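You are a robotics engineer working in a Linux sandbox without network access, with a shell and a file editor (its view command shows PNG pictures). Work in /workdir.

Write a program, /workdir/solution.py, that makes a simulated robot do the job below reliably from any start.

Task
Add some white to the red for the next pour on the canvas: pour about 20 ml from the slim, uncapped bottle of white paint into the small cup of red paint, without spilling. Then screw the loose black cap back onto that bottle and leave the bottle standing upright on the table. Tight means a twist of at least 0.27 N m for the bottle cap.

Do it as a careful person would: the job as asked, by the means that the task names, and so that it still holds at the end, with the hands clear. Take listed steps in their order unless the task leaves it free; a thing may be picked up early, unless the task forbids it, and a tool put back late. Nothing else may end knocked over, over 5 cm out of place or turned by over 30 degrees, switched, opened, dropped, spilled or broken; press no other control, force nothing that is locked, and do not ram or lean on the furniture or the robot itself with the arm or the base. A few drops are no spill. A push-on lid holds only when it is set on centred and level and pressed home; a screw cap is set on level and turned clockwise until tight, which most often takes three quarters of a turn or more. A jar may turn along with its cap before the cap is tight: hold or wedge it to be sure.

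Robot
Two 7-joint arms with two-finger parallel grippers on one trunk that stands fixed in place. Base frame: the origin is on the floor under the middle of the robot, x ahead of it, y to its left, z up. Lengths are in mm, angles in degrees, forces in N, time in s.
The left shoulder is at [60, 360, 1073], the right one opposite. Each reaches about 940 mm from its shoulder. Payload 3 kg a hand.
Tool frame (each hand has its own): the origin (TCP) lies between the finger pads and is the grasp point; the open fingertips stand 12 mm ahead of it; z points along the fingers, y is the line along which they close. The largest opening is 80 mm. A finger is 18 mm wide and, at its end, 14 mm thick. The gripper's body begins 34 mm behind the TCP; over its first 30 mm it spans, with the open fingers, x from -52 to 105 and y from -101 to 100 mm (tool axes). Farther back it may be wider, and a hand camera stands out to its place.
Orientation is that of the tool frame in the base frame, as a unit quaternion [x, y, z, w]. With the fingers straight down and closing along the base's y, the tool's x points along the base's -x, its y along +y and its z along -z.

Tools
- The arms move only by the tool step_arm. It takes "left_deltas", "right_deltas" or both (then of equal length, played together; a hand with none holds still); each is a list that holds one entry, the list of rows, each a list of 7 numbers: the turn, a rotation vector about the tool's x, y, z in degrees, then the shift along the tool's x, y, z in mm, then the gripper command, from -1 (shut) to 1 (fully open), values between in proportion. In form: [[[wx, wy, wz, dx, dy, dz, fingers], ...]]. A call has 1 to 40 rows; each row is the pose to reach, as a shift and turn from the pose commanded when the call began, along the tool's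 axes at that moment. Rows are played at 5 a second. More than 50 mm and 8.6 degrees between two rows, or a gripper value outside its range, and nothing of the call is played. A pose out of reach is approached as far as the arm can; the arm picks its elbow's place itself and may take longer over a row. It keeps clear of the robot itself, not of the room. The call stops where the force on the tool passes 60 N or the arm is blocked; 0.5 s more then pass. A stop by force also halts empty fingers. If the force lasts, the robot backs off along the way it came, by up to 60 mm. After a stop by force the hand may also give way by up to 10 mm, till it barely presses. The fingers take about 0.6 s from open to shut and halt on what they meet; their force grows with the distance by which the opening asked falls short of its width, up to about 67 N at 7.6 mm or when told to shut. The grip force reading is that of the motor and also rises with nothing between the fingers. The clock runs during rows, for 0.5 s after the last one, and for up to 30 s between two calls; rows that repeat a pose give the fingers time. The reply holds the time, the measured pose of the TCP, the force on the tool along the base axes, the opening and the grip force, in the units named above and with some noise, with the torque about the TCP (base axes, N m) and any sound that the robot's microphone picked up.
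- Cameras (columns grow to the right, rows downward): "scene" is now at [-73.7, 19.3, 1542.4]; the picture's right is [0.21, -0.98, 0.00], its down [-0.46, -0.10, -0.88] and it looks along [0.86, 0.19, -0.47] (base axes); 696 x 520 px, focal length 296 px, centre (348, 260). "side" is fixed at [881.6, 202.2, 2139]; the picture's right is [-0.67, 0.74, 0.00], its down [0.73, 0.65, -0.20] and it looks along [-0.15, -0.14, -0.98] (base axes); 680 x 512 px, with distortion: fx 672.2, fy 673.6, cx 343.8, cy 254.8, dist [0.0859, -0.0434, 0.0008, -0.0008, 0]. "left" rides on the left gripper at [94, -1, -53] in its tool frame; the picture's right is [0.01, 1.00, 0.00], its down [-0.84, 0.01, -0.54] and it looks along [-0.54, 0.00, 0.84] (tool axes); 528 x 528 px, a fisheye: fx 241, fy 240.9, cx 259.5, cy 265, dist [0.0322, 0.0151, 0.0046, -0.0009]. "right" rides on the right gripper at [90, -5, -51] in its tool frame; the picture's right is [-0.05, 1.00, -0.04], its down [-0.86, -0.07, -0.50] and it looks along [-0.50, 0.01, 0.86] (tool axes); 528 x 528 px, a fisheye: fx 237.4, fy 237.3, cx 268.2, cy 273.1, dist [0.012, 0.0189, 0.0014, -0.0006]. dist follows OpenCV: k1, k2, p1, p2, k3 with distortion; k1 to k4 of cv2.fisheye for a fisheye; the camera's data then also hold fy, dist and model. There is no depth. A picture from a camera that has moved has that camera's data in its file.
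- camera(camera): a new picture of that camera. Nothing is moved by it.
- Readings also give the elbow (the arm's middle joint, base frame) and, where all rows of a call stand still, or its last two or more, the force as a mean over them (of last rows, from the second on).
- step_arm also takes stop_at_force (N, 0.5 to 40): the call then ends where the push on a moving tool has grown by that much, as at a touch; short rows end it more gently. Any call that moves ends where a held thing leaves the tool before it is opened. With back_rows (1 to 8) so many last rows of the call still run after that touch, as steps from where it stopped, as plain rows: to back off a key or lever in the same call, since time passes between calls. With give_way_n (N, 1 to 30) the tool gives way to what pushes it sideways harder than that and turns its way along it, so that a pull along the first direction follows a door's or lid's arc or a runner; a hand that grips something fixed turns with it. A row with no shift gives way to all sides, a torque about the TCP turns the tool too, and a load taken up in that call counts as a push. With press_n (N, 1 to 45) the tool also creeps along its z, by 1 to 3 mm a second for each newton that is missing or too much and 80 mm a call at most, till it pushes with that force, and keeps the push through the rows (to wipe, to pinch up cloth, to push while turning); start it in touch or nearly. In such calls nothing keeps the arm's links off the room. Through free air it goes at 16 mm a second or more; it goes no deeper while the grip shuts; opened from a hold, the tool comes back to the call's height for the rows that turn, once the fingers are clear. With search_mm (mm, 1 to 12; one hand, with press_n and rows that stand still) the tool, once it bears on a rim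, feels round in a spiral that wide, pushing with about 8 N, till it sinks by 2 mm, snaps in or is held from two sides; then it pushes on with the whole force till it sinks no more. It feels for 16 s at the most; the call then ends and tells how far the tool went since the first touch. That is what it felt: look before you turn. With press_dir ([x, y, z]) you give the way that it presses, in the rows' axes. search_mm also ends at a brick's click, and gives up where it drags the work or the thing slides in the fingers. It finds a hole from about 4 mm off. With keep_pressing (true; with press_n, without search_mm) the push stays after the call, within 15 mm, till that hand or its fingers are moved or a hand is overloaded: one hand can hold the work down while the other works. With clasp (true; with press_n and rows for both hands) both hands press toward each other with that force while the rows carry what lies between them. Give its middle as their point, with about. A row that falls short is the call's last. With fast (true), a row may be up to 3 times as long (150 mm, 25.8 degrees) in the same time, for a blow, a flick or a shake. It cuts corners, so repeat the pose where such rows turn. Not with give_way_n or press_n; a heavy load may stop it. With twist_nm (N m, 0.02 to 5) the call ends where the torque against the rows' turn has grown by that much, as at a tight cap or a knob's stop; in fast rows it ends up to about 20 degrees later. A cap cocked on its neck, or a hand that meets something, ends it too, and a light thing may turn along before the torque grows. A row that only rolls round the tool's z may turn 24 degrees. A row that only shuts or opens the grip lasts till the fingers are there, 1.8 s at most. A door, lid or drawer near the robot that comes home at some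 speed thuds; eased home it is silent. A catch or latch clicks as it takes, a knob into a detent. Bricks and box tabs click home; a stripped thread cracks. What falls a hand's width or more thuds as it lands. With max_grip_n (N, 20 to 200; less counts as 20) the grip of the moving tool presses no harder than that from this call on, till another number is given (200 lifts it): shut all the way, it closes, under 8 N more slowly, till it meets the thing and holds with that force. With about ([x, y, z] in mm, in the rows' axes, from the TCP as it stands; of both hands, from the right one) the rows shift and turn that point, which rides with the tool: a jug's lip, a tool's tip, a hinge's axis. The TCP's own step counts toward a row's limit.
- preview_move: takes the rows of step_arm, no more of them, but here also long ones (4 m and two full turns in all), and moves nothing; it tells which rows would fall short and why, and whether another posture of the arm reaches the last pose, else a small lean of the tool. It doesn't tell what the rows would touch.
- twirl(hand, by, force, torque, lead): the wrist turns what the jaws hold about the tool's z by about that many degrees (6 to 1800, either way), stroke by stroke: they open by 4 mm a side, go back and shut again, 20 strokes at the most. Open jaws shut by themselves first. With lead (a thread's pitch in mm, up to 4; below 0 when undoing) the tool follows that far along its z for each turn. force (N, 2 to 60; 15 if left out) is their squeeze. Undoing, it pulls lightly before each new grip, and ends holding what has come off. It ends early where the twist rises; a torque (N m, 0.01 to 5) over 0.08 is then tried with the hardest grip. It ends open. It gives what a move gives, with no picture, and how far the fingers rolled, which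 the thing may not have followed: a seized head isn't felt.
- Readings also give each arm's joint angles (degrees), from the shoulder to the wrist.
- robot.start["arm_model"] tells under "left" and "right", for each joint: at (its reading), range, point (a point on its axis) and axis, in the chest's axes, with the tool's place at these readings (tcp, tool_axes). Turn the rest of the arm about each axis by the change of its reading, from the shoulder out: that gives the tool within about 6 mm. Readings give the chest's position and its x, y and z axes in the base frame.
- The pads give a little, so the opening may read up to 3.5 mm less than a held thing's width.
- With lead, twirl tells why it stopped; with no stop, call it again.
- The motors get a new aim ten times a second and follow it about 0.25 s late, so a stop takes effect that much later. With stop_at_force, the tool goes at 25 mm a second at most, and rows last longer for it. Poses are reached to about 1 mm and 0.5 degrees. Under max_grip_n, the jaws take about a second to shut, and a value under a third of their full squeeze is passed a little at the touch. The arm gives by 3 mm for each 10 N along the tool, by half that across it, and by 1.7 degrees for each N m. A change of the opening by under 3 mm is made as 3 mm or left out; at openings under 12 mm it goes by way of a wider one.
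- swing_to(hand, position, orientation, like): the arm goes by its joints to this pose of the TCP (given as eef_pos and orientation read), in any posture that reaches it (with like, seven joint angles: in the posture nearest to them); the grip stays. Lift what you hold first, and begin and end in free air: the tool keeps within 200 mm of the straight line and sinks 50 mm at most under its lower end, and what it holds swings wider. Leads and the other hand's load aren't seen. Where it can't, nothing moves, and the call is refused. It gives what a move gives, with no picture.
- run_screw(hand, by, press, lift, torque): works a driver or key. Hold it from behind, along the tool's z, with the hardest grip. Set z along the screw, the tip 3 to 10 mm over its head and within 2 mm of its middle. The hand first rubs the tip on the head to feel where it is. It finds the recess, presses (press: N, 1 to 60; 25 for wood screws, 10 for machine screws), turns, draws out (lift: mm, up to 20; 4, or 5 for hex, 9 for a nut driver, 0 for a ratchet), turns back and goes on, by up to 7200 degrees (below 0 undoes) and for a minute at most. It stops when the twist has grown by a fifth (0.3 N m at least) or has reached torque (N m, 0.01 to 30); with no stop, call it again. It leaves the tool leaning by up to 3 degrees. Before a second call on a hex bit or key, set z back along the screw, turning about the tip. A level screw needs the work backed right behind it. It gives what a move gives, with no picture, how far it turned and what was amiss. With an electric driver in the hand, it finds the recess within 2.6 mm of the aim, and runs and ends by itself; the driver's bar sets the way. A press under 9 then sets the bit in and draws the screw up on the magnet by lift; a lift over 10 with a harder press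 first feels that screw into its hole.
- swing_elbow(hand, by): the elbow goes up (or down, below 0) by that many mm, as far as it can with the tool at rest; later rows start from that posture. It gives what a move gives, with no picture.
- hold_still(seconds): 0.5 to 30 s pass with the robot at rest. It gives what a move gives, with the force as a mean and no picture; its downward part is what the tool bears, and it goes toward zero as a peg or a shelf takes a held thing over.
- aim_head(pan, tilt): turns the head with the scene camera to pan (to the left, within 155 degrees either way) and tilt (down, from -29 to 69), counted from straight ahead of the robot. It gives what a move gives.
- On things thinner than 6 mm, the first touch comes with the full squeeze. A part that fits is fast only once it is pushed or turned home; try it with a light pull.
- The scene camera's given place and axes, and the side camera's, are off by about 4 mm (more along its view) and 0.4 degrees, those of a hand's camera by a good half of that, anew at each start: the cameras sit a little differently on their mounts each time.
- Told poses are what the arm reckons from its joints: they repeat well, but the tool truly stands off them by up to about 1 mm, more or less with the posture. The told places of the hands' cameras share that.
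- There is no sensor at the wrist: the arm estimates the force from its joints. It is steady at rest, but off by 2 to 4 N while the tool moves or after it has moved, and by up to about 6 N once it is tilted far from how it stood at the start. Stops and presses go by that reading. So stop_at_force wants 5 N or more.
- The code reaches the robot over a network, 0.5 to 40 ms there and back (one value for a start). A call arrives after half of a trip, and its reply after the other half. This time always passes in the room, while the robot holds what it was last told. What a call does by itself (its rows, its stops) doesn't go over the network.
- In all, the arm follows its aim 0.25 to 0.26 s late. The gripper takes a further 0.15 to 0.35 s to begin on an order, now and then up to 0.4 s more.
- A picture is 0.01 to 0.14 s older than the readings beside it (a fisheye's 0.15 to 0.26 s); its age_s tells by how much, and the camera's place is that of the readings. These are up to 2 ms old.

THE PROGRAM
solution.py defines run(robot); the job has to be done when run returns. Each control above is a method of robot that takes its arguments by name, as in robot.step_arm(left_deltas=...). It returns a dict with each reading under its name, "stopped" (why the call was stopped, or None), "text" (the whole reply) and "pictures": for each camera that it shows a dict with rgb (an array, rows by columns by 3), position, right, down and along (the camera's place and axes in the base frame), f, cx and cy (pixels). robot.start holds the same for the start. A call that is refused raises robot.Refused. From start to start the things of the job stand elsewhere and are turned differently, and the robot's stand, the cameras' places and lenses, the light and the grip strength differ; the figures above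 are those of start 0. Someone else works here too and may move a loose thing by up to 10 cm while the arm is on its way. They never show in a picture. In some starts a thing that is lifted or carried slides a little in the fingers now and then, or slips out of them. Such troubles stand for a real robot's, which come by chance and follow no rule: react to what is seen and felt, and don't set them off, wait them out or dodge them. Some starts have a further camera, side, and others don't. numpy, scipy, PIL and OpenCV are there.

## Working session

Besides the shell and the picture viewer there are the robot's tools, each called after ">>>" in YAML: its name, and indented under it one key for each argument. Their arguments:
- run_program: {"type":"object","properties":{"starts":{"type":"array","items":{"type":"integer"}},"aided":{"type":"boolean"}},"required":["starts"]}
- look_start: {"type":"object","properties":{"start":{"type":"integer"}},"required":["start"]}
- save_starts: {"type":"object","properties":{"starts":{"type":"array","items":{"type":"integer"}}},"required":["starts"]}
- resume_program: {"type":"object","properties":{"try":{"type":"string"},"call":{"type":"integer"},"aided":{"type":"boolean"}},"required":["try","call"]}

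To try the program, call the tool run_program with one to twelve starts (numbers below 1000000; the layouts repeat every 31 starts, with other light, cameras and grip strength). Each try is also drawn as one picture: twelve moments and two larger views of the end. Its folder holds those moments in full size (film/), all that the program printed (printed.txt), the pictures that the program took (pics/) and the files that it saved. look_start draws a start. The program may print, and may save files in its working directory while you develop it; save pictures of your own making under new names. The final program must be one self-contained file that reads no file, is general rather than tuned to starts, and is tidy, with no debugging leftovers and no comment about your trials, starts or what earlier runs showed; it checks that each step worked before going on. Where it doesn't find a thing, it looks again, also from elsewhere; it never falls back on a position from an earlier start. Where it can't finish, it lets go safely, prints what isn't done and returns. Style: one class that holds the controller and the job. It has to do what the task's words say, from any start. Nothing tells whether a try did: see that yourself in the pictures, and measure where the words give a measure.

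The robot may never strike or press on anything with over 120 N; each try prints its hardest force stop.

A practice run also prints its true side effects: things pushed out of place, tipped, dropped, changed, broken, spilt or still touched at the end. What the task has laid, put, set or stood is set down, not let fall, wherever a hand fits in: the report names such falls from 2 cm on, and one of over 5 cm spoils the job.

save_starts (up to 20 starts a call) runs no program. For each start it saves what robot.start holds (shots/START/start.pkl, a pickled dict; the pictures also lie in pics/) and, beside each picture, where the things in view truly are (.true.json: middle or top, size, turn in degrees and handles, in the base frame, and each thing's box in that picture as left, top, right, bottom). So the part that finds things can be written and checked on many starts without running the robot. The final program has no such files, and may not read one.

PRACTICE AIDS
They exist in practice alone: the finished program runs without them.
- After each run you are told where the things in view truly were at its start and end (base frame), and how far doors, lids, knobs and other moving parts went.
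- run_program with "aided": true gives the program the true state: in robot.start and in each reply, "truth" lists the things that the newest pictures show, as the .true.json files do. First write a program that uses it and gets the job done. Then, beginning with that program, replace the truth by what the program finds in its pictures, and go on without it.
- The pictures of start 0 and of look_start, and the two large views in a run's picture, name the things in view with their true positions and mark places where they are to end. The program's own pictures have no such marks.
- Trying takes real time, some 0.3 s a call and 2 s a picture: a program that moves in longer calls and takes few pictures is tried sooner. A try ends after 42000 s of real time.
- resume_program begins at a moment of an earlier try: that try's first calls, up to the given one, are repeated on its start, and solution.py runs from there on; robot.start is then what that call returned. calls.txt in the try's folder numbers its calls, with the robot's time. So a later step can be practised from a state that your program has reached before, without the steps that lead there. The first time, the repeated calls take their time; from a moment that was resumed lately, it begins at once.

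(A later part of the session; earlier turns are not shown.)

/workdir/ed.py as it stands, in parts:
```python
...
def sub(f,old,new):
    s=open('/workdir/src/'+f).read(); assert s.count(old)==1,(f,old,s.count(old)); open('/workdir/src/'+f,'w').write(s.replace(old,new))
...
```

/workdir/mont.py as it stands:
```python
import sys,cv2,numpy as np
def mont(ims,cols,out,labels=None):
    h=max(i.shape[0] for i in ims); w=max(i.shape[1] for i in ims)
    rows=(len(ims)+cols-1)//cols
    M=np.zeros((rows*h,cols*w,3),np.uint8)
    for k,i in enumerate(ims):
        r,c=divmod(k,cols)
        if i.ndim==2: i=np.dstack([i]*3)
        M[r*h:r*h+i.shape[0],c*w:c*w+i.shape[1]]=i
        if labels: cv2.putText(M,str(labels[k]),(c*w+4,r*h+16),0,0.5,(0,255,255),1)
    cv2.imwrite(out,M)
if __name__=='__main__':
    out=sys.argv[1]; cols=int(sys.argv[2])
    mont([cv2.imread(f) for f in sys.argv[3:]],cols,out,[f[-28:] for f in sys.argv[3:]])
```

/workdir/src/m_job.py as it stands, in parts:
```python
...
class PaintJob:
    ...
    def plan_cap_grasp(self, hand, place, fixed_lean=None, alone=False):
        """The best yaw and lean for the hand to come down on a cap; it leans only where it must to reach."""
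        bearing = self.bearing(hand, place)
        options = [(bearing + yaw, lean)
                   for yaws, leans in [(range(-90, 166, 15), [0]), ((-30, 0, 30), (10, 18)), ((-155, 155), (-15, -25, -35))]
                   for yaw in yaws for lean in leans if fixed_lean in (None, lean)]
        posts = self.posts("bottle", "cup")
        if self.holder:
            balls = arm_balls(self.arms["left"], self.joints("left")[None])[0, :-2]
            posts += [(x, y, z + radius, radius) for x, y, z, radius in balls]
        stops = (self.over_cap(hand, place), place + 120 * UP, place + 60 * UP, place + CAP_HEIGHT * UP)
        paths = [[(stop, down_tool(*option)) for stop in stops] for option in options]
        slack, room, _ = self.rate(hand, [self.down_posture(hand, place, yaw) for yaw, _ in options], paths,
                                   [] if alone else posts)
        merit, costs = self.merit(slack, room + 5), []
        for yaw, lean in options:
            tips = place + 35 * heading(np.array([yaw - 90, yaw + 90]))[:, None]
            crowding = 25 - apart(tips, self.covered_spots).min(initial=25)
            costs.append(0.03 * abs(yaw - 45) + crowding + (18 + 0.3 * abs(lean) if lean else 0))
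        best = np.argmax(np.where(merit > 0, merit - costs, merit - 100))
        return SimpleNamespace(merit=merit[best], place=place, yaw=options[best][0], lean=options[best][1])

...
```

```bash
cd /workdir && sed -n 25,55p src/m_job.py; cat src/n_look.py src/o_bottle.py
```

```text
        self.mouth, self.lean = USUAL_MOUTH, 0.0  # the held bottle's place and forward lean in the hand's frame
        self.lifted = False
        self.first_levels = {}  # of the paint in the bottle, by the height that they were seen from
        self.portions = 0
        self.poured, self.gauged = 0.0, False  # what has run out, and whether the level has been read since
        self.cap_room = NARROW_ROOM  # how far from the lying cap the bottle has to stand
        self.cap_lean = 0  # at which the hand that has the cap holds it level
        self.cap_on = False

    # ------------------------------------------------------------ moving

    def call(self, control, **arguments):
        reply = getattr(self.robot, control)(**arguments)
        self.state.update(reply)
        return reply

    def pose(self, hand):
        return (np.array(self.state[hand + "_eef_pos"]),
                Rotation.from_quat(self.state[hand + "_orientation"]).as_matrix())

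    def hand_frame(self, hand):
        """The TCP, and axes that point ahead, to the left and up while the hand holds the bottle upright."""
        place, tool = self.pose(hand)
        return place, tool @ level_tool(0).T

    def joints(self, hand):
        return np.array(self.state[hand + "_joint angles"])

    def gap(self, hand):
        return self.state[hand + "_finger_gap"]


    # ------------------------------------------------------------ looking

    def look(self, camera, wait=0.5, shots=1):
        """A view from the camera once all is at rest; several shots are averaged against the grain."""
        self.call("hold_still", seconds=wait)
        pictures = [self.call("camera", camera=camera)["pictures"][camera] for _ in range(shots)]
        view = make_view({**pictures[-1], "rgb": np.mean([picture["rgb"] for picture in pictures], 0)})
        if camera in HANDS:
            (place, tool), gap = self.pose(camera), self.gap(camera)
            if self.camera_offsets.get(camera) is None and gap > 78:
                self.camera_offsets[camera] = camera_offset(seen_from(view, place, tool), gap)
            if self.camera_offsets.get(camera) is not None:
                view.place = view.place + tool @ self.camera_offsets[camera]
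            view.valid = clear_sight(seen_from(view, place, tool), gap)
        if camera not in self.colour_casts:
            self.colour_casts[camera] = colour_cast(view)
        add_planes(view, self.colour_casts[camera])
        return view

    def look_around(self, aside):
        """Views of the table's front from both hands and, last, from the head."""
        views = []
        for hand, places in (("left", [[600, 290, 1100]]), ("right", [[660, -40, 1080], [600, -230, 1080]])):
            for place in places:
                self.hover(hand, np.add(place, aside))
                views.append(self.look(hand))
            self.park(hand)
        self.call("aim_head", pan=4, tilt=40)
        return views + [self.look("scene")]

    def survey(self):
        """Find the cup, the bottle and the cap, and see what else is on the table."""
        heights = TABLE_HEIGHT + np.array([-10, 0, 10]) if self.table is None else [self.table]
        feet = grid(np.arange(610, 1000, 6), np.arange(-350, 540, 6), heights).reshape(-1, 3)
        doubts = sum((apart(feet, place) < 40 for place in self.doubted), np.zeros(len(feet)))
        for aside in ([0, 0, 0], [-50, 90, -30], [60, -80, -30]):
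            views = self.look_around(aside)
            cup, cup_score = find_standing([(view, view.red) for view in views], 15, cup_outline, feet)
            bottle, score = find_standing([(view, view.white) for view in views], 30, bottle_outline, feet[doubts < 2], 6)
            if cup_score > 0.4 and score > 0.3:
                break
            doubts[:] = 0
        else:
            raise RuntimeError("the bottle isn't to be seen standing" if cup_score > 0.4 else "the cup isn't to be seen")
        if self.table is None:
            self.table = (cup[2] + bottle[2]) / 2
        self.cup, self.bottle = self.on_table(cup), self.on_table(bottle)
        self.map_table(views)
        if not self.cap_on:
            self.find_cap()
            self.park("right")

    def on_table(self, place):
        return np.array([place[0], place[1], self.table])

    def behind_edge(self, places):
        return (places - self.edge[0]) @ self.edge[1]

    def map_table(self, views):
        """Note the other paint cups, the covered parts of the table, and the spots that are free."""
        cells = grid(np.arange(560, 1100, 5), np.arange(-420, 560, 5), [self.table])[:, :, 0]
        self.edge = front_edge(views[:-1], self.table)
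        inside = self.behind_edge(cells)
        others = (inside > 25) & (apart(cells, self.bottle) > 50) & (apart(cells, self.cup) > 60)
        covered = ndimage.binary_opening(unlike_table(views, cells)[0] & others)
        tall = ndimage.binary_opening(unlike_table(views, cells + 35 * UP)[1] & others, np.ones((7, 7)))
        free = (5 * ndimage.distance_transform_edt(~covered & ~tall) > 45) & (inside > 55)
        free &= (cells[..., 0] < 840) & (np.abs(cells[..., 1]) < 270)
        sparse = cells[::3, ::3]
        self.clutter = [(x, y, self.table + 95, 12) for x, y, _ in sparse[tall[::3, ::3]]]
        self.covered_spots = cells[covered]
        self.free_spots = np.vstack([sparse[free[::3, ::3]], self.bottle])

    def find_cap(self):
        """Look for the cap from above: first where it was, then along the table's front. Sightings add up."""
        areas = ([] if self.cap is None else [self.cap]) + [[800, -180], [780, -290], [800, -60], [740, 80], [900, -200]]
        self.cap, best, sightings = None, 0.25, []
        for area in map(self.on_table, areas):
            bearing, shoulder = self.bearing("right", area), self.on_table(self.arms["right"].points[0])
            above = shoulder + min(apart(area, shoulder) - 60, 670) * heading(bearing) + 250 * UP
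            if self.play("right", self.line("right", above, down_tool(bearing), 45, 8)):
                raise RuntimeError("the right hand met something on its way over the table")
            top, score, _ = find_disc(self.look("right", shots=3), area + CAP_HEIGHT * UP, 170)
            if self.behind_edge(top) > 0 and apart(top, self.bottle) > 38:
                sightings.append((top, score))
                total = 0.15 + sum(sure - 0.15 for place, sure in sightings if apart(place, top) < 6)
                if total > best:
                    self.cap, best = self.on_table(top), total
            if best > 0.38:
                break

    def sight_bottle(self, hand, strict=True):
        """Check from the level hand that the bottle stands where it is thought to, and refine that place."""
        view = self.look(hand)
        fits = [find_standing([(view, view.white)], 30, bottle_outline, self.bottle + grid(steps, steps, [0]), tries)
                for steps, tries in (([0], 1), ([-4, 0, 4], 1), (np.arange(-108, 109, 4), 3))]
        foot, score = max(fits, key=lambda fit: fit[1] - 0.2 * (apart(fit[0], self.bottle) > 12))
        near = apart(foot, self.bottle) < 20
        if near and score > 0.45:
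            self.bottle = self.on_table(foot)
        elif strict and not (near and score > 0.22):
            raise RuntimeError("the bottle doesn't stand where it was seen")

    def see_cap(self, view, rim, bare, span):
        """The middle of the cap's rim in the hand's frame, near the place given; None where it isn't seen."""
        for stages in ([((6, span, 7, 0), (1.5, 0.5, 0.5, 1))], [((1.5, 0.5, 1, 0), (0.25, 0.25, 0.25, 1))]):
            wires = cap_wires(view.place[2] - rim[2], bare)
            pose, score = match_wires(view, wires, [*rim, 0], stages, faint=0.06, dark_inside=True)
            rim = pose[:3]
        return rim if score > 0.5 else None

    def see_mouth(self, hand, spans, view=None):
        """The mouth and the lean of the bottle between the fingers, in the hand's frame; None where it isn't seen."""
        view = seen_from(view or self.look(hand), *self.hand_frame(hand))
        if self.cap_on:
            rim = self.see_cap(view, self.mouth - CAP_HOME * UP, 13, spans[1])
            return None if rim is None else (rim + CAP_HOME * UP, 0.0)
        stages = [((*spans, 0), (2, 0.7, 0.7, 1)), ((2, 0.5, 1, 4), (1, 0.5, 0.5, 2)),
                  ((0.5, 0.25, 0.25, 1), (0.25, 0.25, 0.25, 0.5))]
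        fits = []
        for change in (0, 4, -4, 8, -8):
            fits.append(match_wires(view, bottle_wires(), [*self.mouth, self.lean + change], stages))
            if fits[-1][1] > 0.55:
                break
        pose, score = max(fits, key=lambda fit: fit[1])
        return (pose[:3], pose[3]) if score > 0.45 else None

    # ------------------------------------------------------------ handling the bottle

    def hold_bottle(self):
        """Get the bottle into the left hand. One that stands awkwardly for it is moved first."""
        if self.holder:
            return
        plan = self.plan_hold()
        if plan.merit <= 0:
            fetch = max((self.plan_grasp(hand, side) for hand in HANDS for side in (1, -1) if not self.holds_cap(hand)),
                        key=lambda fetch: min(fetch.merit, self.plan_stand(fetch.hand, fetch.side, "regrasp").merit))
            self.take_bottle(fetch)
            self.move_bottle("regrasp")
            self.let_go()
            plan = self.plan_hold()
        self.take_bottle(plan)

    def take_bottle(self, plan):
        if plan.merit < -3:
            raise RuntimeError("no hand can get at the bottle and on to the cup")
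        hand, ahead = plan.hand, heading(plan.yaw)
        self.wrist_side, self.grip_yaw = plan.side, plan.yaw
        self.swing(hand, self.bottle + (GRIP_HEIGHT + OVERHEAD) * UP - STAND_OFF * ahead, level_tool(plan.yaw),
                   plan.posture)
        self.shift(hand, (130 - OVERHEAD) * UP)
        found_again = any(apart(place, self.bottle) < 15 for place in self.doubted)
        self.doubted.append(self.bottle)
        for back in (STAND_OFF, 55, 0):
            self.sight_bottle(hand, strict=not found_again)
            self.move(hand, self.bottle + GRIP_HEIGHT * UP - back * ahead, step=20)
        self.grip_bottle(hand)
        self.doubted.clear()

    def grip_bottle(self, hand):
        """Centre the open hand on the standing bottle and close it."""
        self.mouth, self.lean = USUAL_MOUTH, 0.0
        seen = self.see_mouth(hand, (10, 6, 8))
        if seen is None:
            raise RuntimeError("the bottle isn't between the fingers")
        place, frame = self.hand_frame(hand)
        self.settle(hand, place + frame @ np.clip(seen[0] - USUAL_MOUTH, [-12, -8, -3], 12), level_tool(self.grip_yaw))
        if hand == "left" and not self.gauged:
            self.gauge_paint(place + frame @ seen[0])
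        self.fingers(hand, GRIP_OPENING)
        self.holder = hand
        self.check_grip()
        place, frame = self.hand_frame(hand)
        self.bottle = self.on_table(place + frame @ self.mouth)

    def check_grip(self, view=None):
        """Follow the bottle's place in the fingers. In a view of the tipped bottle, only a clear slide counts."""
        if self.gap(self.holder) < GRIP_OPENING + 4:
            raise RuntimeError("the bottle isn't in the fingers")
        seen = self.see_mouth(self.holder, (8, 0.7, 8) if view else (14, 0.7, 16), view)
        if np.linalg.norm(seen[0] - USUAL_MOUTH) > 14 if seen else view is None:
            raise RuntimeError("the bottle has slid in the fingers")
        if seen and (view is None or np.linalg.norm(seen[0] - self.mouth) > 3):
            self.mouth, self.lean = seen

    def lift_bottle(self):
        if not self.lifted:
            self.lifted = True
            self.shift(self.holder, CARRY_HEIGHT * UP, step=10)
        self.check_grip()

    def stand_bottle(self, spot, yaw, sag=0.0):
        """Carry the bottle to a spot and feel for the table there. It may hang lower than is known by up to sag."""
        hand, place = self.holder, spot + BOTTLE_HEIGHT * UP - turn(UP, yaw) @ self.mouth
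        above = place + (CARRY_HEIGHT + (sag if apart(place, self.aim[hand][0]) > 20 else 0)) * UP
        self.rise(hand, above[2] - self.table)
        self.move(hand, above, level_tool(yaw), step=30)
        self.move(hand, place + (sag + 22) * UP, step=20)
        for _ in range(2):
            touched = self.touch_down(hand, self.aim[hand][0][2] - place[2] + 8)
            if touched and self.pose(hand)[0][2] - place[2] < sag + 8:
                self.bottle, self.grip_yaw, self.lifted = spot, yaw, False
                return
        self.move(hand, above, step=20)
        raise RuntimeError("the bottle didn't come down on the table")

    def move_bottle(self, purpose):
        """Stand the bottle on the best spot, and keep hold of it there."""
        plan = self.plan_stand(self.holder, self.wrist_side, purpose)
        if self.holder == "left" and apart(plan.spot, self.aim["right"][0]) < 190:
            self.park("right")
        self.lift_bottle()
        self.stand_bottle(plan.spot, plan.yaw)
        self.check_grip()
        if np.linalg.norm(self.mouth - USUAL_MOUTH) > 4 or abs(self.lean) > 2.5:
            self.regrip()

    def regrip(self):
        hand = self.release_bottle()
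        self.move(hand, self.bottle + GRIP_HEIGHT * UP, step=10)
        self.grip_bottle(hand)

    def release_bottle(self):
        """Open the hand round the standing bottle; a bottle that clings to a pad is gripped and let go anew."""
        hand = self.holder
        for _ in range(4):
            self.release(hand)
            seen = self.see_mouth(hand, (6, 12, 5))
            if seen is None or abs(seen[0][1]) < 4.5:
                break
            self.fingers(hand, GRIP_OPENING)
        self.fingers(hand, 80)
        self.holder, self.lifted, self.mouth, self.lean = None, False, USUAL_MOUTH, 0.0
        return hand

    def back_off(self, hand):
        place, frame = self.hand_frame(hand)
        self.shift(hand, -np.clip(STAND_OFF - (self.bottle - place) @ frame[:, 0], 0, STAND_OFF) * frame[:, 0], step=15)

    def clear_hand(self, hand):
        """Take the hand away from what it has let go of."""
        if self.opening[hand] < 46:
            self.fingers(hand, 46)
        if self.pose(hand)[1][2, 2] > -0.7:
            self.back_off(hand)
            self.rise(hand, GRIP_HEIGHT + OVERHEAD)
        elif self.table is not None:
            self.rise(hand, OVERHEAD + 15)
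        self.opening[hand] = 80.0
        self.park(hand)

    def let_go(self):
        """Set down what the hands hold and take them out of the way."""
        for hand in ("right", "left"):
            if self.holds_cap(hand) and not self.cap_on:
                self.put_cap_down(hand)
            if hand == self.holder:
                if self.lifted and self.gap(hand) > GRIP_OPENING + 4:
                    self.stand_bottle(self.bottle, self.grip_yaw, sag=55)
                self.release_bottle()
            self.clear_hand(hand)
```

```bash
cd /workdir && cat src/p_pour.py src/q_cap.py; cat ed.py; cat dev/trace.py dev/flip.py dev/nopour.py
```

```text
    # ------------------------------------------------------------ pouring

    def pour(self):
        """Pour in portions that rather fall short, till the paint in the bottle has sunk by the dose."""
        self.hold_bottle()
        while self.poured < DOSE - SHORTFALL:
            if self.portions == 5:
                raise RuntimeError("little paint comes out of the bottle")
            self.lift_bottle()
            plan = self.go_to_cup()
            try:
                self.let_flow(plan, DOSE - 0.5 - self.poured)
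            finally:
                self.tip(plan, LOOK_TILT, 8)
                self.call("hold_still", seconds=1.5)
                self.tip(plan, 0, 6)
            self.check_grip()
            self.stand_bottle(self.bottle, self.grip_yaw)
            self.regrip()

    def tip(self, plan, tilt, pace, lift=0.0):
        tilts = np.linspace(plan.tilt, tilt, int(abs(tilt - plan.tilt) / pace) + 2)[1:]
        poses = [self.pour_pose(plan, angle, lift * angle / LOOK_TILT) for angle in tilts]
        plan.tilt = tilt
        self.follow("left", self.line("left", *poses[0], 45, 8.3) + poses[1:])

    def go_to_cup(self):
        """Bring the half-tipped bottle over the cup; it stays high till the cup is seen in its place."""
        for _ in range(3):
            plan = self.plan_pour(self.wrist_side)
            if plan.merit < -3:
                break
            self.move("left", *self.pour_pose(plan, 0), step=30)
            self.tip(plan, LOOK_TILT, 6, lift=55)
            view = self.look("left")
            self.check_grip(view)
            rim = find_rim(view, self.cup + CUP_HEIGHT * UP, 132)
            if rim is not None and apart(rim, self.cup) < 15:
                self.cup = self.on_table(rim)
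                self.move("left", *self.pour_pose(plan, LOOK_TILT), step=20)
                return plan
            self.tip(plan, 0, 6, lift=55)
            if rim is None:
                break
            self.cup = self.on_table(rim)
            rest = self.plan_stand("left", self.wrist_side, "regrasp")
            self.bottle, self.grip_yaw = rest.spot, rest.yaw
        raise RuntimeError("the cup isn't where the bottle can be tipped over it")

    def check_cup(self):
        """See that the cup stands under the bottle's lip."""
        view = self.look("left")
        self.check_grip(view)
        rim = find_rim(view, self.cup + CUP_HEIGHT * UP, 12)
        if rim is None or apart(rim, self.cup) > 9:
            raise RuntimeError("the cup isn't under the bottle")
        return self.on_table(rim)

    def see_neck(self):
        view, (place, frame) = self.look("left"), self.hand_frame("left")
        return neck_whiteness(view, place + frame @ self.mouth, frame @ turn([0, 1, 0], self.lean) @ UP)

    def level(self):
        """How high the paint is thought to stand in the upright bottle."""
        return np.median(list(self.first_levels.values()) or USUAL_LEVEL) - self.poured / ML_PER_MM

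    def find_onset(self, plan):
        """Tip the bottle bit by bit till the paint is half way along the neck, and return that tilt."""
        expected = 94.2 + 0.38 * (USUAL_LEVEL - self.level())
        self.tip(plan, expected - 8, 4)
        self.check_cup()
        self.tip(plan, expected - 4, 2)
        empty = self.see_neck()
        for tilt in expected + np.array([-2.5, -1.5, -0.8, -0.1, 0.6, 1.3, 2.3]):
            self.tip(plan, tilt, 2)
            filled = (self.see_neck() > np.maximum(empty + 0.15, -0.6)).mean()
            if filled > 0.5:
                return tilt - 1.2 * (filled - 0.5)
        return expected + 1

    def let_flow(self, plan, wanted):
        """Tip the bottle as far past the onset as the amount needs, and a bit more for each portion that fell short."""
        self.cup = self.check_cup()
        tilt = self.find_onset(plan) + 1 + 0.5 * self.portions + wanted / ML_PER_DEGREE
        self.portions, self.gauged = self.portions + 1, False
        self.tip(plan, tilt, 2)
        self.call("hold_still", seconds=FLOW_TIME)
        self.poured += wanted

    def gauge_paint(self, mouth):
        """Read the level from the open hand round the standing bottle, and correct what is thought to be poured."""
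        place, levels = self.aim["left"][0], {}
        for height in (16, 8, 0):
            self.move("left", place + height * UP, step=8)
            level, score = paint_level(self.look("left", shots=2), mouth, self.level(), 6 if self.portions else 15)
            if score > 0.48:
                levels[height] = level
        drops = [first - levels[height] for height, first in self.first_levels.items() if height in levels]
        if not self.portions:
            self.first_levels = levels
        elif drops:
            self.poured = ML_PER_MM * np.median(drops)
        self.gauged = True

    # ------------------------------------------------------------ capping

    def close_bottle(self):
        """Screw the cap onto the bottle with the right hand."""
        self.steady_bottle()
        for _ in range(6):
            if not self.cap_on and self.take_cap():
                if not self.holder:
                    self.park("right")
                    self.hold_bottle()
                if self.from_above([self.bottle])[0] < -3:
                    self.move_bottle("screw")
                self.seat_cap()
            if self.cap_on and self.tighten_cap():
                return
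        raise RuntimeError("the cap didn't go on")

    def steady_bottle(self):
        """Have the left hand hold the bottle on the table, out of the way of the lying cap."""
        self.hold_bottle()
        if not self.cap_on:
            if self.cap is not None and self.plan_cap_grasp("right", self.cap, alone=True).lean:
                self.cap_room = WIDE_ROOM
            self.move_bottle("wait")

    def make_room(self):
        """Take the bottle farther from the lying cap or, where that has been done, take the left hand away."""
        if self.holder and self.cap_room == WIDE_ROOM:
            self.let_go()
        else:
            self.park("right")
            self.cap_room = WIDE_ROOM
            self.steady_bottle()

    def holds_cap(self, hand):
        return self.opening[hand] == 0 and abs(self.gap(hand) - 2 * CAP_RADIUS) < 4

    def carry_cap(self, hand, place, tool=None, step=30.0):
        """Move the hand. Returns whether the cap is still in it."""
        self.play(hand, self.line(hand, place, tool, step, 6))
        if self.holds_cap(hand) and self.off_aim(hand, (place, self.aim[hand][1]))[0] > 8:
            raise RuntimeError(f"the {hand} hand didn't get where it was sent with the cap")
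        return self.holds_cap(hand)

    def feel_table(self, hand, place, tool):
        """Lower the hand till it, or the cap in it, meets the table. Returns whether it did."""
        self.settle(hand, place + (FINGER_AHEAD + CAP_HEIGHT + 8) * UP, tool)
        return self.touch_down(hand, CAP_HEIGHT + 16) and self.pose(hand)[0][2] < self.table + FINGER_AHEAD + 10

    def take_cap(self):
        """Pick up the cap. Returns whether the right hand holds it by its top, fingers straight down."""
        self.rise("right", OVERHEAD)
        self.opening["right"] = 80.0
        self.find_cap()
        if self.cap is None:
            raise RuntimeError("the cap isn't to be seen")
        plan = self.plan_cap_grasp("right", self.cap)
        if plan.merit < -3:
            self.make_room()
            return False
        tool = down_tool(plan.yaw, plan.lean)
        self.move("right", self.over_cap("right", self.cap), tool)
        self.move("right", self.cap + 120 * UP)
        top, score, upturned = find_disc(self.look("right", shots=2), self.cap + CAP_HEIGHT * UP, 15)
        if score < 0.25:
            return False
        self.cap, self.cap_lean, self.opening["right"] = self.on_table(top), plan.lean, 56.0
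        if not self.feel_table("right", self.cap, tool):
            return False
        self.settle("right", np.array([*self.cap[:2], self.pose("right")[0][2] + CAP_AHEAD - FINGER_AHEAD]), tool)
        self.fingers("right", 0)
        if not (self.holds_cap("right") and self.carry_cap("right", self.cap + 120 * UP, step=15)
                and self.carry_cap("right", self.over_cap("right", self.cap))):
            self.fingers("right", 56)
            return False
        if plan.lean:
            self.put_cap_down("right")
        elif upturned:
            self.turn_cap_over()
        return not (plan.lean or upturned)

    def put_cap_down(self, hand):
        self.rise(hand, OVERHEAD)
        plan = self.plan_cap_rest(hand, self.cap_lean)
        tool, self.cap = down_tool(plan.yaw, plan.lean), plan.place
        if all(self.carry_cap(hand, stop, tool)
               for stop in (self.over_cap(hand, self.cap), self.cap + 120 * UP, self.cap + 40 * UP)):
            self.feel_table(hand, self.cap, tool)
            self.release(hand)
        self.fingers(hand, 56)

    def turn_cap_over(self):
        """The left hand takes the upturned cap out of the right one by its top, and puts it down the right way up."""
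        if self.holder:
            self.clear_hand(self.release_bottle())
        place, giving = self.on_table([self.edge[0][0] + 40, 0]) + HANDOVER_HEIGHT * UP, down_tool(-90, -90)
        lean, across = self.plan_cap_rest("left").lean, giving[:, 2]
        taking = giving @ turn([1, -1, 0], 180) @ turn([0, 1, 0], -lean)
        if self.carry_cap("right", place - 200 * across, down_tool(0)) and self.carry_cap("right", place, giving):
            try:
                self.opening["left"] = 56.0
                self.move("left", place + STAND_OFF * across, taking)
                self.settle("left", self.pose("right")[0] + (2 * CAP_AHEAD - CAP_HEIGHT) * across, taking)
                self.fingers("left", 0)
            finally:
                idle, self.cap_lean = ("right", lean) if self.holds_cap("left") else ("left", 0)
                self.fingers(idle, 56)
                self.shift("right", -200 * across, step=25)
            self.move("right", place - 330 * across, down_tool(0))
            self.carry_cap("left", place + STAND_OFF * across, down_tool(0))
        self.let_go()

    def seat_cap(self):
        """Centre the held cap over the neck by the left hand's camera, and feel it down onto it."""
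        self.check_grip()
        place, frame = self.hand_frame("left")
        mouth, tool = place + frame @ self.mouth, down_tool(self.grip_yaw + STROKE / 2)
        aim = mouth + (CAP_HEIGHT + 7) * UP
        if not (self.carry_cap("right", mouth + (OVERHEAD - BOTTLE_HEIGHT) * UP, tool)
                and self.carry_cap("right", aim, step=12)):
            return
        for _ in range(2):
            rim = self.see_cap(seen_from(self.look("left"), *self.hand_frame("left")), self.mouth + 6 * UP, 3.3, 6)
            if rim is not None:
                aim = self.pose("right")[0] + frame @ ((self.mouth + 4 * UP - rim) * [0.35, 1, 1])
                self.settle("right", aim, tool)
        self.touch_down("right", CAP_SEATED + 12)
        if aim[2] - self.pose("right")[0][2] < CAP_SEATED:
            self.play("right", [self.aim["right"]] * 5, press_n=8, search_mm=5)
            self.aim["right"] = self.pose("right")
        self.cap_on = aim[2] - self.pose("right")[0][2] > CAP_SEATED
        if self.holds_cap("right") and not self.cap_on:
            raise RuntimeError("the cap doesn't sink onto the neck")

    def tighten_cap(self):
        """Turn the cap stroke by stroke. Returns whether it is both tight and all the way down."""
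        place = self.pose("right")[0]
        if self.opening["right"] > 0:
            origin, frame = self.hand_frame("left")
            place, self.opening["right"] = origin + frame @ self.mouth + 6 * UP, 46.0
            self.move("right", place + (OVERHEAD - BOTTLE_HEIGHT) * UP, down_tool(self.grip_yaw + STROKE / 2))
        tight = False
        for stroke in range(11):
            self.move("right", place, down_tool(self.grip_yaw + STROKE / 2), step=15, swing=8)
            reply = self.call("twirl", hand="right", by=STROKE, force=20, lead=3, torque=TIGHT if stroke < 8 else 0.3)
            self.aim["right"], self.opening["right"] = self.pose("right"), 46.0
            tight = "torque asked for" in (reply["stopped"] or "")
            if tight:
                break
            place = place - min(0.5, max(0, 3 - 0.5 * stroke)) * UP
        self.clear_hand("right")
        rim = self.see_cap(seen_from(self.look("left"), *self.hand_frame("left")), self.mouth - CAP_SEATED * UP, 13, 5)
        self.cap_on = rim is not None
        return tight and self.cap_on and self.mouth[2] - rim[2] > CAP_HOME - 1.5

    # ------------------------------------------------------------ the whole

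    def leave_bottle(self):
        """Let go of the bottle and see that it stays standing."""
        if self.holder:
            hand = self.release_bottle()
            self.back_off(hand)
            self.sight_bottle(hand)
        self.let_go()

    def do(self):
        """Go through the steps. After a setback the hands let go, the table is surveyed anew and the step repeated."""
        steps = [("pouring the white paint", self.pour), ("screwing the cap on", self.close_bottle),
                 ("leaving the bottle standing", self.leave_bottle)]
        for attempt in range(ATTEMPTS):
            try:
                if attempt:
                    self.let_go()
                self.survey()
                while steps:
                    steps[0][1]()
                    steps.pop(0)
                print(f"Done: about {self.poured:.0f} ml poured, the cap is tight and the bottle stands.")
                return
            except (RuntimeError, self.robot.Refused) as setback:
                print(f"Setback in {steps[0][0]}: {setback}")
        try:
            self.let_go()
        except (RuntimeError, self.robot.Refused) as setback:
            print(f"The hands couldn't be cleared: {setback}")
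        print("Not done: " + ", ".join(name for name, _ in steps) + f" (about {self.poured:.0f} ml poured).")


def run(robot):
    PaintJob(robot).do()
import re
def sub(f,old,new):
    s=open('/workdir/src/'+f).read(); assert s.count(old)==1,(f,old,s.count(old)); open('/workdir/src/'+f,'w').write(s.replace(old,new))
def fn(f,name,new):
    """replace a def (method or function) by new text"""
    s=open('/workdir/src/'+f).read(); m=re.search(r'^( *)def %s\('%name,s,re.M); ind=len(m.group(1))
    lines=s[m.start():].split('\n'); k=1
    while k<len(lines) and (not lines[k].strip() or len(lines[k])-len(lines[k].lstrip())>ind): k+=1
    while not lines[k-1].strip(): k-=1
    open('/workdir/src/'+f,'w').write(s[:m.start()]+new.strip('\n')+'\n'+'\n'.join(lines[k:]))


import pickle, traceback, time, functools
_J = []; ATTEMPTS = 3
def _short(x):
    if isinstance(x, SimpleNamespace): return '<view>' if hasattr(x, 'rgb') else '{' + ' '.join(f'{k}={_short(v)}' for k, v in vars(x).items() if k != 'posture') + '}'
    if isinstance(x, np.ndarray): return '[' + ' '.join('%.1f' % v for v in x) + ']' if x.ndim == 1 and x.size < 8 else ('%.2f' % x if x.ndim == 0 else '<a>')
    if isinstance(x, (float, np.floating)): return '%.2f' % x
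    if isinstance(x, (tuple, list)): return '(' + ' '.join(map(_short, x)) + ')' if len(x) < 5 else '<l>'
    return '<f>' if callable(x) else str(x)
def _log(*a):
    s = _J[0]; print(s.ncall, s.state['time_s'], *[_short(x) for x in a], file=s.logf, flush=True)
def _traced(f, enter, args=True):
    @functools.wraps(f)
    def g(*a, **k):
        s = _J[0]; b = [x for x in a if x is not s] if args else []
        if enter: _log('>', f.__name__, *b)
        s.stack.append(f.__name__)
        try: r = f(*a, **k)
        except Exception as e:
            if enter: _log('!', f.__name__, repr(e)[:200])
            raise
        finally: s.stack.pop()
        if r is not None or not enter: _log('  =', f.__name__, r)
        return r
    return g
for _n in 'find_standing find_disc match_wires find_rim paint_level front_edge camera_offset'.split():
    globals()[_n] = _traced(globals()[_n], False)
for _n in 'plan_grasp plan_pour plan_stand plan_cap_rest see_cap check_cup sight_bottle check_grip'.split():
    setattr(PaintJob, _n, _traced(getattr(PaintJob, _n), False))
for _n in ('survey find_cap take_bottle grip_bottle stand_bottle move_bottle release_bottle let_go pour go_to_cup let_flow tip close_bottle take_cap '
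           'feel_table touch_down turn_cap_over make_room steady_bottle clear_hand put_cap_down seat_cap tighten_cap leave_bottle gauge_paint find_onset regrip').split():
    setattr(PaintJob, _n, _traced(getattr(PaintJob, _n), True))
NAMES = dict(bottle='white paint bottle', cup='red paint cup', cap='bottle cap')
class Dev(PaintJob):
    def __init__(s, robot):
        s.T = {}; s.ncall = 0; s.meta = []; s.logf = open('log.txt', 'w'); s.stack = []; s.t0 = time.time(); _J[:] = [s]
        super().__init__(robot)
    def call(s, control, **kw):
        r = super().call(control, **kw); s.ncall += 1
        ex = [l[:130] for l in r['text'].split('\n') if l and (not l.startswith(('left', 'right', 'chest', 'head', 'time')) or 'hand' in l)]
        if ex and control != 'camera':
            h = kw.get('hand') or ('left' if 'left_deltas' in kw else 'right'); _log('    ', control, str(ex), s.pose(h)[0], np.array(s.state[h + '_force']), s.gap(h))
        if control == 'camera':
            seen = [t['name'] for t in r.get('truth') or []]; s.T.update({t['name']: t for t in r.get('truth') or []}); cam = kw['camera']
            s.meta.append(dict(n=s.ncall, cam=cam, tag=s.stack[-1] if s.stack else '', stack=list(s.stack), truth=dict(s.T), seen=seen,
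                               job={k: v for k, v in vars(s).items() if k in ('table', 'bottle', 'cup', 'cap', 'mouth', 'lean', 'grip_yaw', 'cap_on', 'holder', 'wrist_side', 'lifted', 'first_levels', 'poured')},
                               st={k: v for k, v in s.state.items() if k not in ('pictures', 'truth', 'text', 'arm_model')}))
            pickle.dump(s.meta, open('meta.pkl', 'wb'))
            _log('pic', len(s.meta), 'r%d' % (time.time() - s.t0), cam, *([s.pose(cam)[0], s.gap(cam)] if cam in HANDS else []),
                 *['%s%s t%s' % (k, s.T[n]['centre'], s.T[n]['tilt']) for k, n in NAMES.items() if n in seen])
        return r
    def map_table(s, views):
        super().map_table(views); _log('map', s.table, len(s.clutter), len(s.covered_spots), len(s.free_spots))
        pickle.dump((s.table, s.clutter, s.covered_spots, s.free_spots, s.bottle, s.cup, s.camera_offsets, s.colour_casts), open('map.pkl', 'wb'))
    def gauge_paint(s, mouth):
        p = s.poured; super().gauge_paint(mouth); _log('GAUGE', p, s.poured, s.first_levels)
    def see_neck(s):
        s.stack.append('see_neck')
        try: w = super().see_neck()
        finally: s.stack.pop()
        _log('NECK', np.degrees(np.arccos(s.hand_frame('left')[1][2, 2])), w[::4]); return w
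def run(robot):
    j = Dev(robot); t0 = time.time()
    try: j.do(); _log('real', time.time() - t0)
    except Exception: traceback.print_exc(limit=-3); _log(traceback.format_exc())

_fd = find_disc; _once = [1]
def find_disc(view, middle, span):
    a, b, c = _fd(view, middle, span)
    if span == 15 and _once and not c and not _J[0].plan_cap_grasp('right', _J[0].cap).lean: _once.pop(); c = True
    return a, b, c
def _skip(s): s.hold_bottle(); s.poured = 20
Dev.pour = _skip
Dev.gauge_paint = lambda s, m: None

def _no_flow(s, plan, wanted): s.poured = 20; s.portions = 1; s.gauged = False
Dev.let_flow = _no_flow
```

```bash
cd /workdir && cat t1.py; python - <<'E'
from ed import *
sub('m_job.py','''        options = [(bearing + yaw, lean)
                   for yaws, leans in [(range(-90, 166, 15), [0]), ((-30, 0, 30), (10, 18)), ((-155, 155), (-15, -25, -35))]
                   for yaw in yaws for lean in leans if fixed_lean in (None, lean)]
''','''        ways = [(range(-90, 166, 15), [0]), ((-30, 0, 30), (10, 18))]
        if hand == "right":
            ways.append(((-155, 155), (-15, -25, -35)))
        options = [(bearing + yaw, lean) for yaws, leans in ways for yaw in yaws for lean in leans
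                   if fixed_lean in (None, lean)]
''')
E
```

```text
from dv import *
print(np.abs(down_tool(20,18)-down_tool(20)@turn([0,1,0],-18)).max())
st=pickle.load(open('shots/7/start.pkl','rb'))
j=PaintJob(SimpleNamespace(start=st)); j.table=800
giving=down_tool(-90,-90); Y=np.array([0,1.,0])
for lean in (18,-25,-35):
  taking=giving@turn([1,-1,0],180)@turn([0,1,0],-lean)
  for x in (650,750):
    p=np.array([x,0,1100.])
    for h,way in (('left',[(np.array([500,420,1130.]),down_tool(0)),(p+90*Y,taking),(p+16*Y,taking),(p+90*Y,down_tool(0)),(np.array([720,-50,1010.]),down_tool(-33+(155 if lean<0 else 0),lean))]),):
        q=np.array([[0.0, 0, 0, 110, 0, 70, 0]]); j.aim[h]=way[0]; o=[]
        for w in way:
            sl=999; low=9999
            for pl,t in j.line(h,*w,30,6):
                q,s=arm_reach(j.arms[h],q,pl[None],t[None]); sl=min(sl,s[0]); b=arm_balls(j.arms[h],q)[0]; low=min(low,(b[:,2]-b[:,3]).min()-800)
            j.aim[h]=w; o.append('%d/%d'%(sl,low))
        print(lean,x,h,o,q.round())
import time
for d in rundirs(30):
    M=metas(d); mp=pickle.load(open(d+'/map.pkl','rb')); m=[m for m in M if 'turn_cap_over' in m['stack']][0]
    j.table,j.clutter,j.covered_spots,j.free_spots=mp[:4]
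    for k in ('bottle','cup','cap'): setattr(j,k,m['job'][k])
    t=time.time(); print(d[-2:],j.bottle,j.cap,j.plan_cap_rest('left'),'%.1fs'%(time.time()-t))
```

```bash
cd /workdir && head -20 dv.py; python t1.py 2>&1 | tail -7; cat src/*.py dev/trace.py dev/flip.py > solution.py
```

```text
import pickle,glob,os,json
exec(compile(''.join(open(f).read() for f in sorted(glob.glob('/workdir/src/*.py'))),'/workdir/solution.py','exec'))
from mont import mont
np.set_printoptions(precision=2,suppress=True,linewidth=200)
def in_tool(v,st,h):
    R=Rotation.from_quat(st[h+'_orientation']).as_matrix(); t=np.array(st[h+'_eef_pos'])
    w=SimpleNamespace(**vars(v)); w.place=R.T@(v.place-t); w.axes=v.axes@R; return w
def crop(v,P,half,size=360,pts=(),gamma=1):
    u=project(v,np.array(P,float)); k=size/(2*half)
    M=np.array([[k,0,size/2-k*u[0]],[0,k,size/2-k*u[1]]])
    im=cv2.warpAffine(np.clip(v.rgb[:,:,::-1],0,255).astype(np.uint8),M,(size,size),flags=cv2.INTER_CUBIC)
    if gamma!=1: im=(255*(im/255.)**gamma).astype(np.uint8)
    for i,Q in enumerate(pts):
        for q in project(v,Q).reshape(-1,2):
            q=(q-u)*k+size/2
            if 0<=q[0]<size-1 and 0<=q[1]<size-1: im[int(round(q[1])),int(round(q[0]))]=[(0,255,0),(255,255,0),(0,255,255),(255,0,255)][i%4]
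    return im
def layouts():
    L={}
    for i in sorted(int(d) for d in os.listdir('shots')):
-35 750 left ['42/315', '-99/148', '-99/187', '-99/184', '-99/195'] [[ 43.  33. -14.  91.  45.  32. 119.]]
31 [830.   195.   801.79] [ 800.   -121.    801.79] namespace(merit=np.float64(25.0), place=array([725.  , -60.  , 801.79]), yaw=np.float64(42.728245221218245), lean=0) 2.6s
34 [770.   -45.   791.65] [ 789.   -239.    791.65] namespace(merit=np.float64(6.035966004122404), place=array([ 725.  , -150.  ,  791.65]), yaw=np.float64(-7.481062261999284), lean=18) 2.3s
42 [740.   -15.   797.33] [ 765.   -194.    797.33] namespace(merit=np.float64(24.845655464349846), place=array([ 710.  , -165.  ,  797.33]), yaw=np.float64(-8.923235269243165), lean=18) 2.0s
45 [710.    90.   792.85] [ 752.   -243.    792.85] namespace(merit=np.float64(25.0), place=array([725.  , -60.  , 792.85]), yaw=np.float64(42.728245221218245), lean=0) 2.1s
51 [800.   150.   805.59] [ 785.   -210.    805.59] namespace(merit=np.float64(25.0), place=array([770.  , -45.  , 805.59]), yaw=np.float64(0.3020632066972446), lean=10) 2.0s
60 [755.   105.   798.68] [ 770.   -225.    798.68] namespace(merit=np.float64(23.677767834078665), place=array([755.  , -15.  , 798.68]), yaw=np.float64(46.653550303085105), lean=0) 1.4s
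```

>>> run_program:
  starts: [34,42,51]
  aided: true

```text
start 34: the program ran to its end; ended at 378 s after 223 calls; force stops 0; side effects: none; picture: runs/031_start34/film.png
truly, at the start (base frame, mm): white paint bottle middle [763.0, -169.0, 870.0], turned -5.0 degrees; red paint cup middle [869.0, -4.0, 820.0], turned -41.0 degrees; bottle cap middle [788.0, -240.0, 801.0], turned -100.0 degrees
truly, at the end (base frame, mm): white paint bottle middle [772.0, -45.0, 870.0], turned 7.0 degrees; red paint cup middle [869.0, -4.0, 820.0], turned -41.0 degrees
truly, parts that move: scale tare button slides from 0 (shut) to 2 (open) mm: -0 at the start, -0 to -0 on the way, -0 at the end; spray bottle trigger turns from 0 (shut) to 20 (open) degrees: -0 at the start, -0 to -0 on the way, -0 at the end; orange pot lid turns from 0 (shut) to 130 (open) degrees: -0 at the start, -0 to -0 on the way, -0 at the end
Done: about 20 ml poured, the cap is tight and the bottle stands.

start 42: the program ran to its end; ended at 387 s after 226 calls; force stops 0; side effects: none; picture: runs/031_start42/film.png
truly, at the start (base frame, mm): white paint bottle middle [710.0, 51.0, 871.0], turned 130.0 degrees; red paint cup middle [793.0, 80.0, 821.0], turned 126.0 degrees; bottle cap middle [765.0, -193.0, 803.0], turned -153.0 degrees; scale tare button middle [883.0, -123.0, 814.0], slid to -0.0 (shut 0.0, open 2.0)
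truly, at the end (base frame, mm): white paint bottle middle [739.0, -18.0, 871.0], turned 145.0 degrees; red paint cup middle [793.0, 80.0, 821.0], turned 126.0 degrees
truly, parts that move: scale tare button slides from 0 (shut) to 2 (open) mm: -0 at the start, -0 to -0 on the way, -0 at the end; spray bottle trigger turns from 0 (shut) to 20 (open) degrees: -0 at the start, -0 to -0 on the way, -0 at the end; orange pot lid turns from 0 (shut) to 130 (open) degrees: -0 at the start, -0 to -0 on the way, -0 at the end
Done: about 20 ml poured, the cap is tight and the bottle stands.

start 51: the program ran to its end; ended at 416 s after 263 calls; force stops 0; side effects: none; picture: runs/031_start51/film.png
truly, at the start (base frame, mm): white paint bottle middle [848.0, 112.0, 879.0], turned 119.0 degrees; red paint cup middle [832.0, 350.0, 829.0], turned -48.0 degrees; bottle cap middle [856.0, -118.0, 810.0], turned -26.0 degrees
truly, at the end (base frame, mm): white paint bottle middle [786.0, -90.0, 879.0], turned 111.0 degrees; red paint cup middle [832.0, 350.0, 829.0], turned -48.0 degrees
truly, parts that move: scale tare button slides from 0 (shut) to 2 (open) mm: -0 at the start, -0 to -0 on the way, -0 at the end; spray bottle trigger turns from 0 (shut) to 20 (open) degrees: -0 at the start, -0 to -0 on the way, -0 at the end; orange pot lid turns from 0 (shut) to 130 (open) degrees: -0 at the start, -0 to -0 on the way, -0 at the end
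Done: about 20 ml poured, the cap is tight and the bottle stands.
```

```bash
cd /workdir && sed -i 's/ATTEMPTS = 3/ATTEMPTS = 5/' dev/trace.py && cat src/*.py dev/trace.py > solution.py && cp -r src src_032 && cat pl.py
```

```text
import sys,re,glob
for d in sorted(glob.glob('/workdir/runs/%03d_start*'%int(sys.argv[1])),key=lambda d:int(d.split('start')[-1])):
    if len(sys.argv)>2 and d.split('start')[-1] not in sys.argv[2:]: continue
    out=[];real=''
    for l in open(d+'/log.txt'):
        if m:=re.search(r'= paint_level \((\S+) (\S+)\)',l): out.append('%.1f/%.0f'%(float(m[1]),10*float(m[2])))
        if m:=re.search(r'GAUGE (\S+) (\S+)',l): out.append('[%.1f>%.1f]'%(float(m[1]),float(m[2])) if float(m[1]) else '')
        if m:=re.search(r'= find_onset (\S+)',l): out.append('on'+m[1][:-1])
        if m:=re.search(r' ! (\S+) RuntimeError',l): out.append('!'+m[1])
        if m:=re.search(r' r(\d+) ',l): real=m[1]
    print(d.split('start')[-1],'r'+real,' '.join(out)[:700])
```

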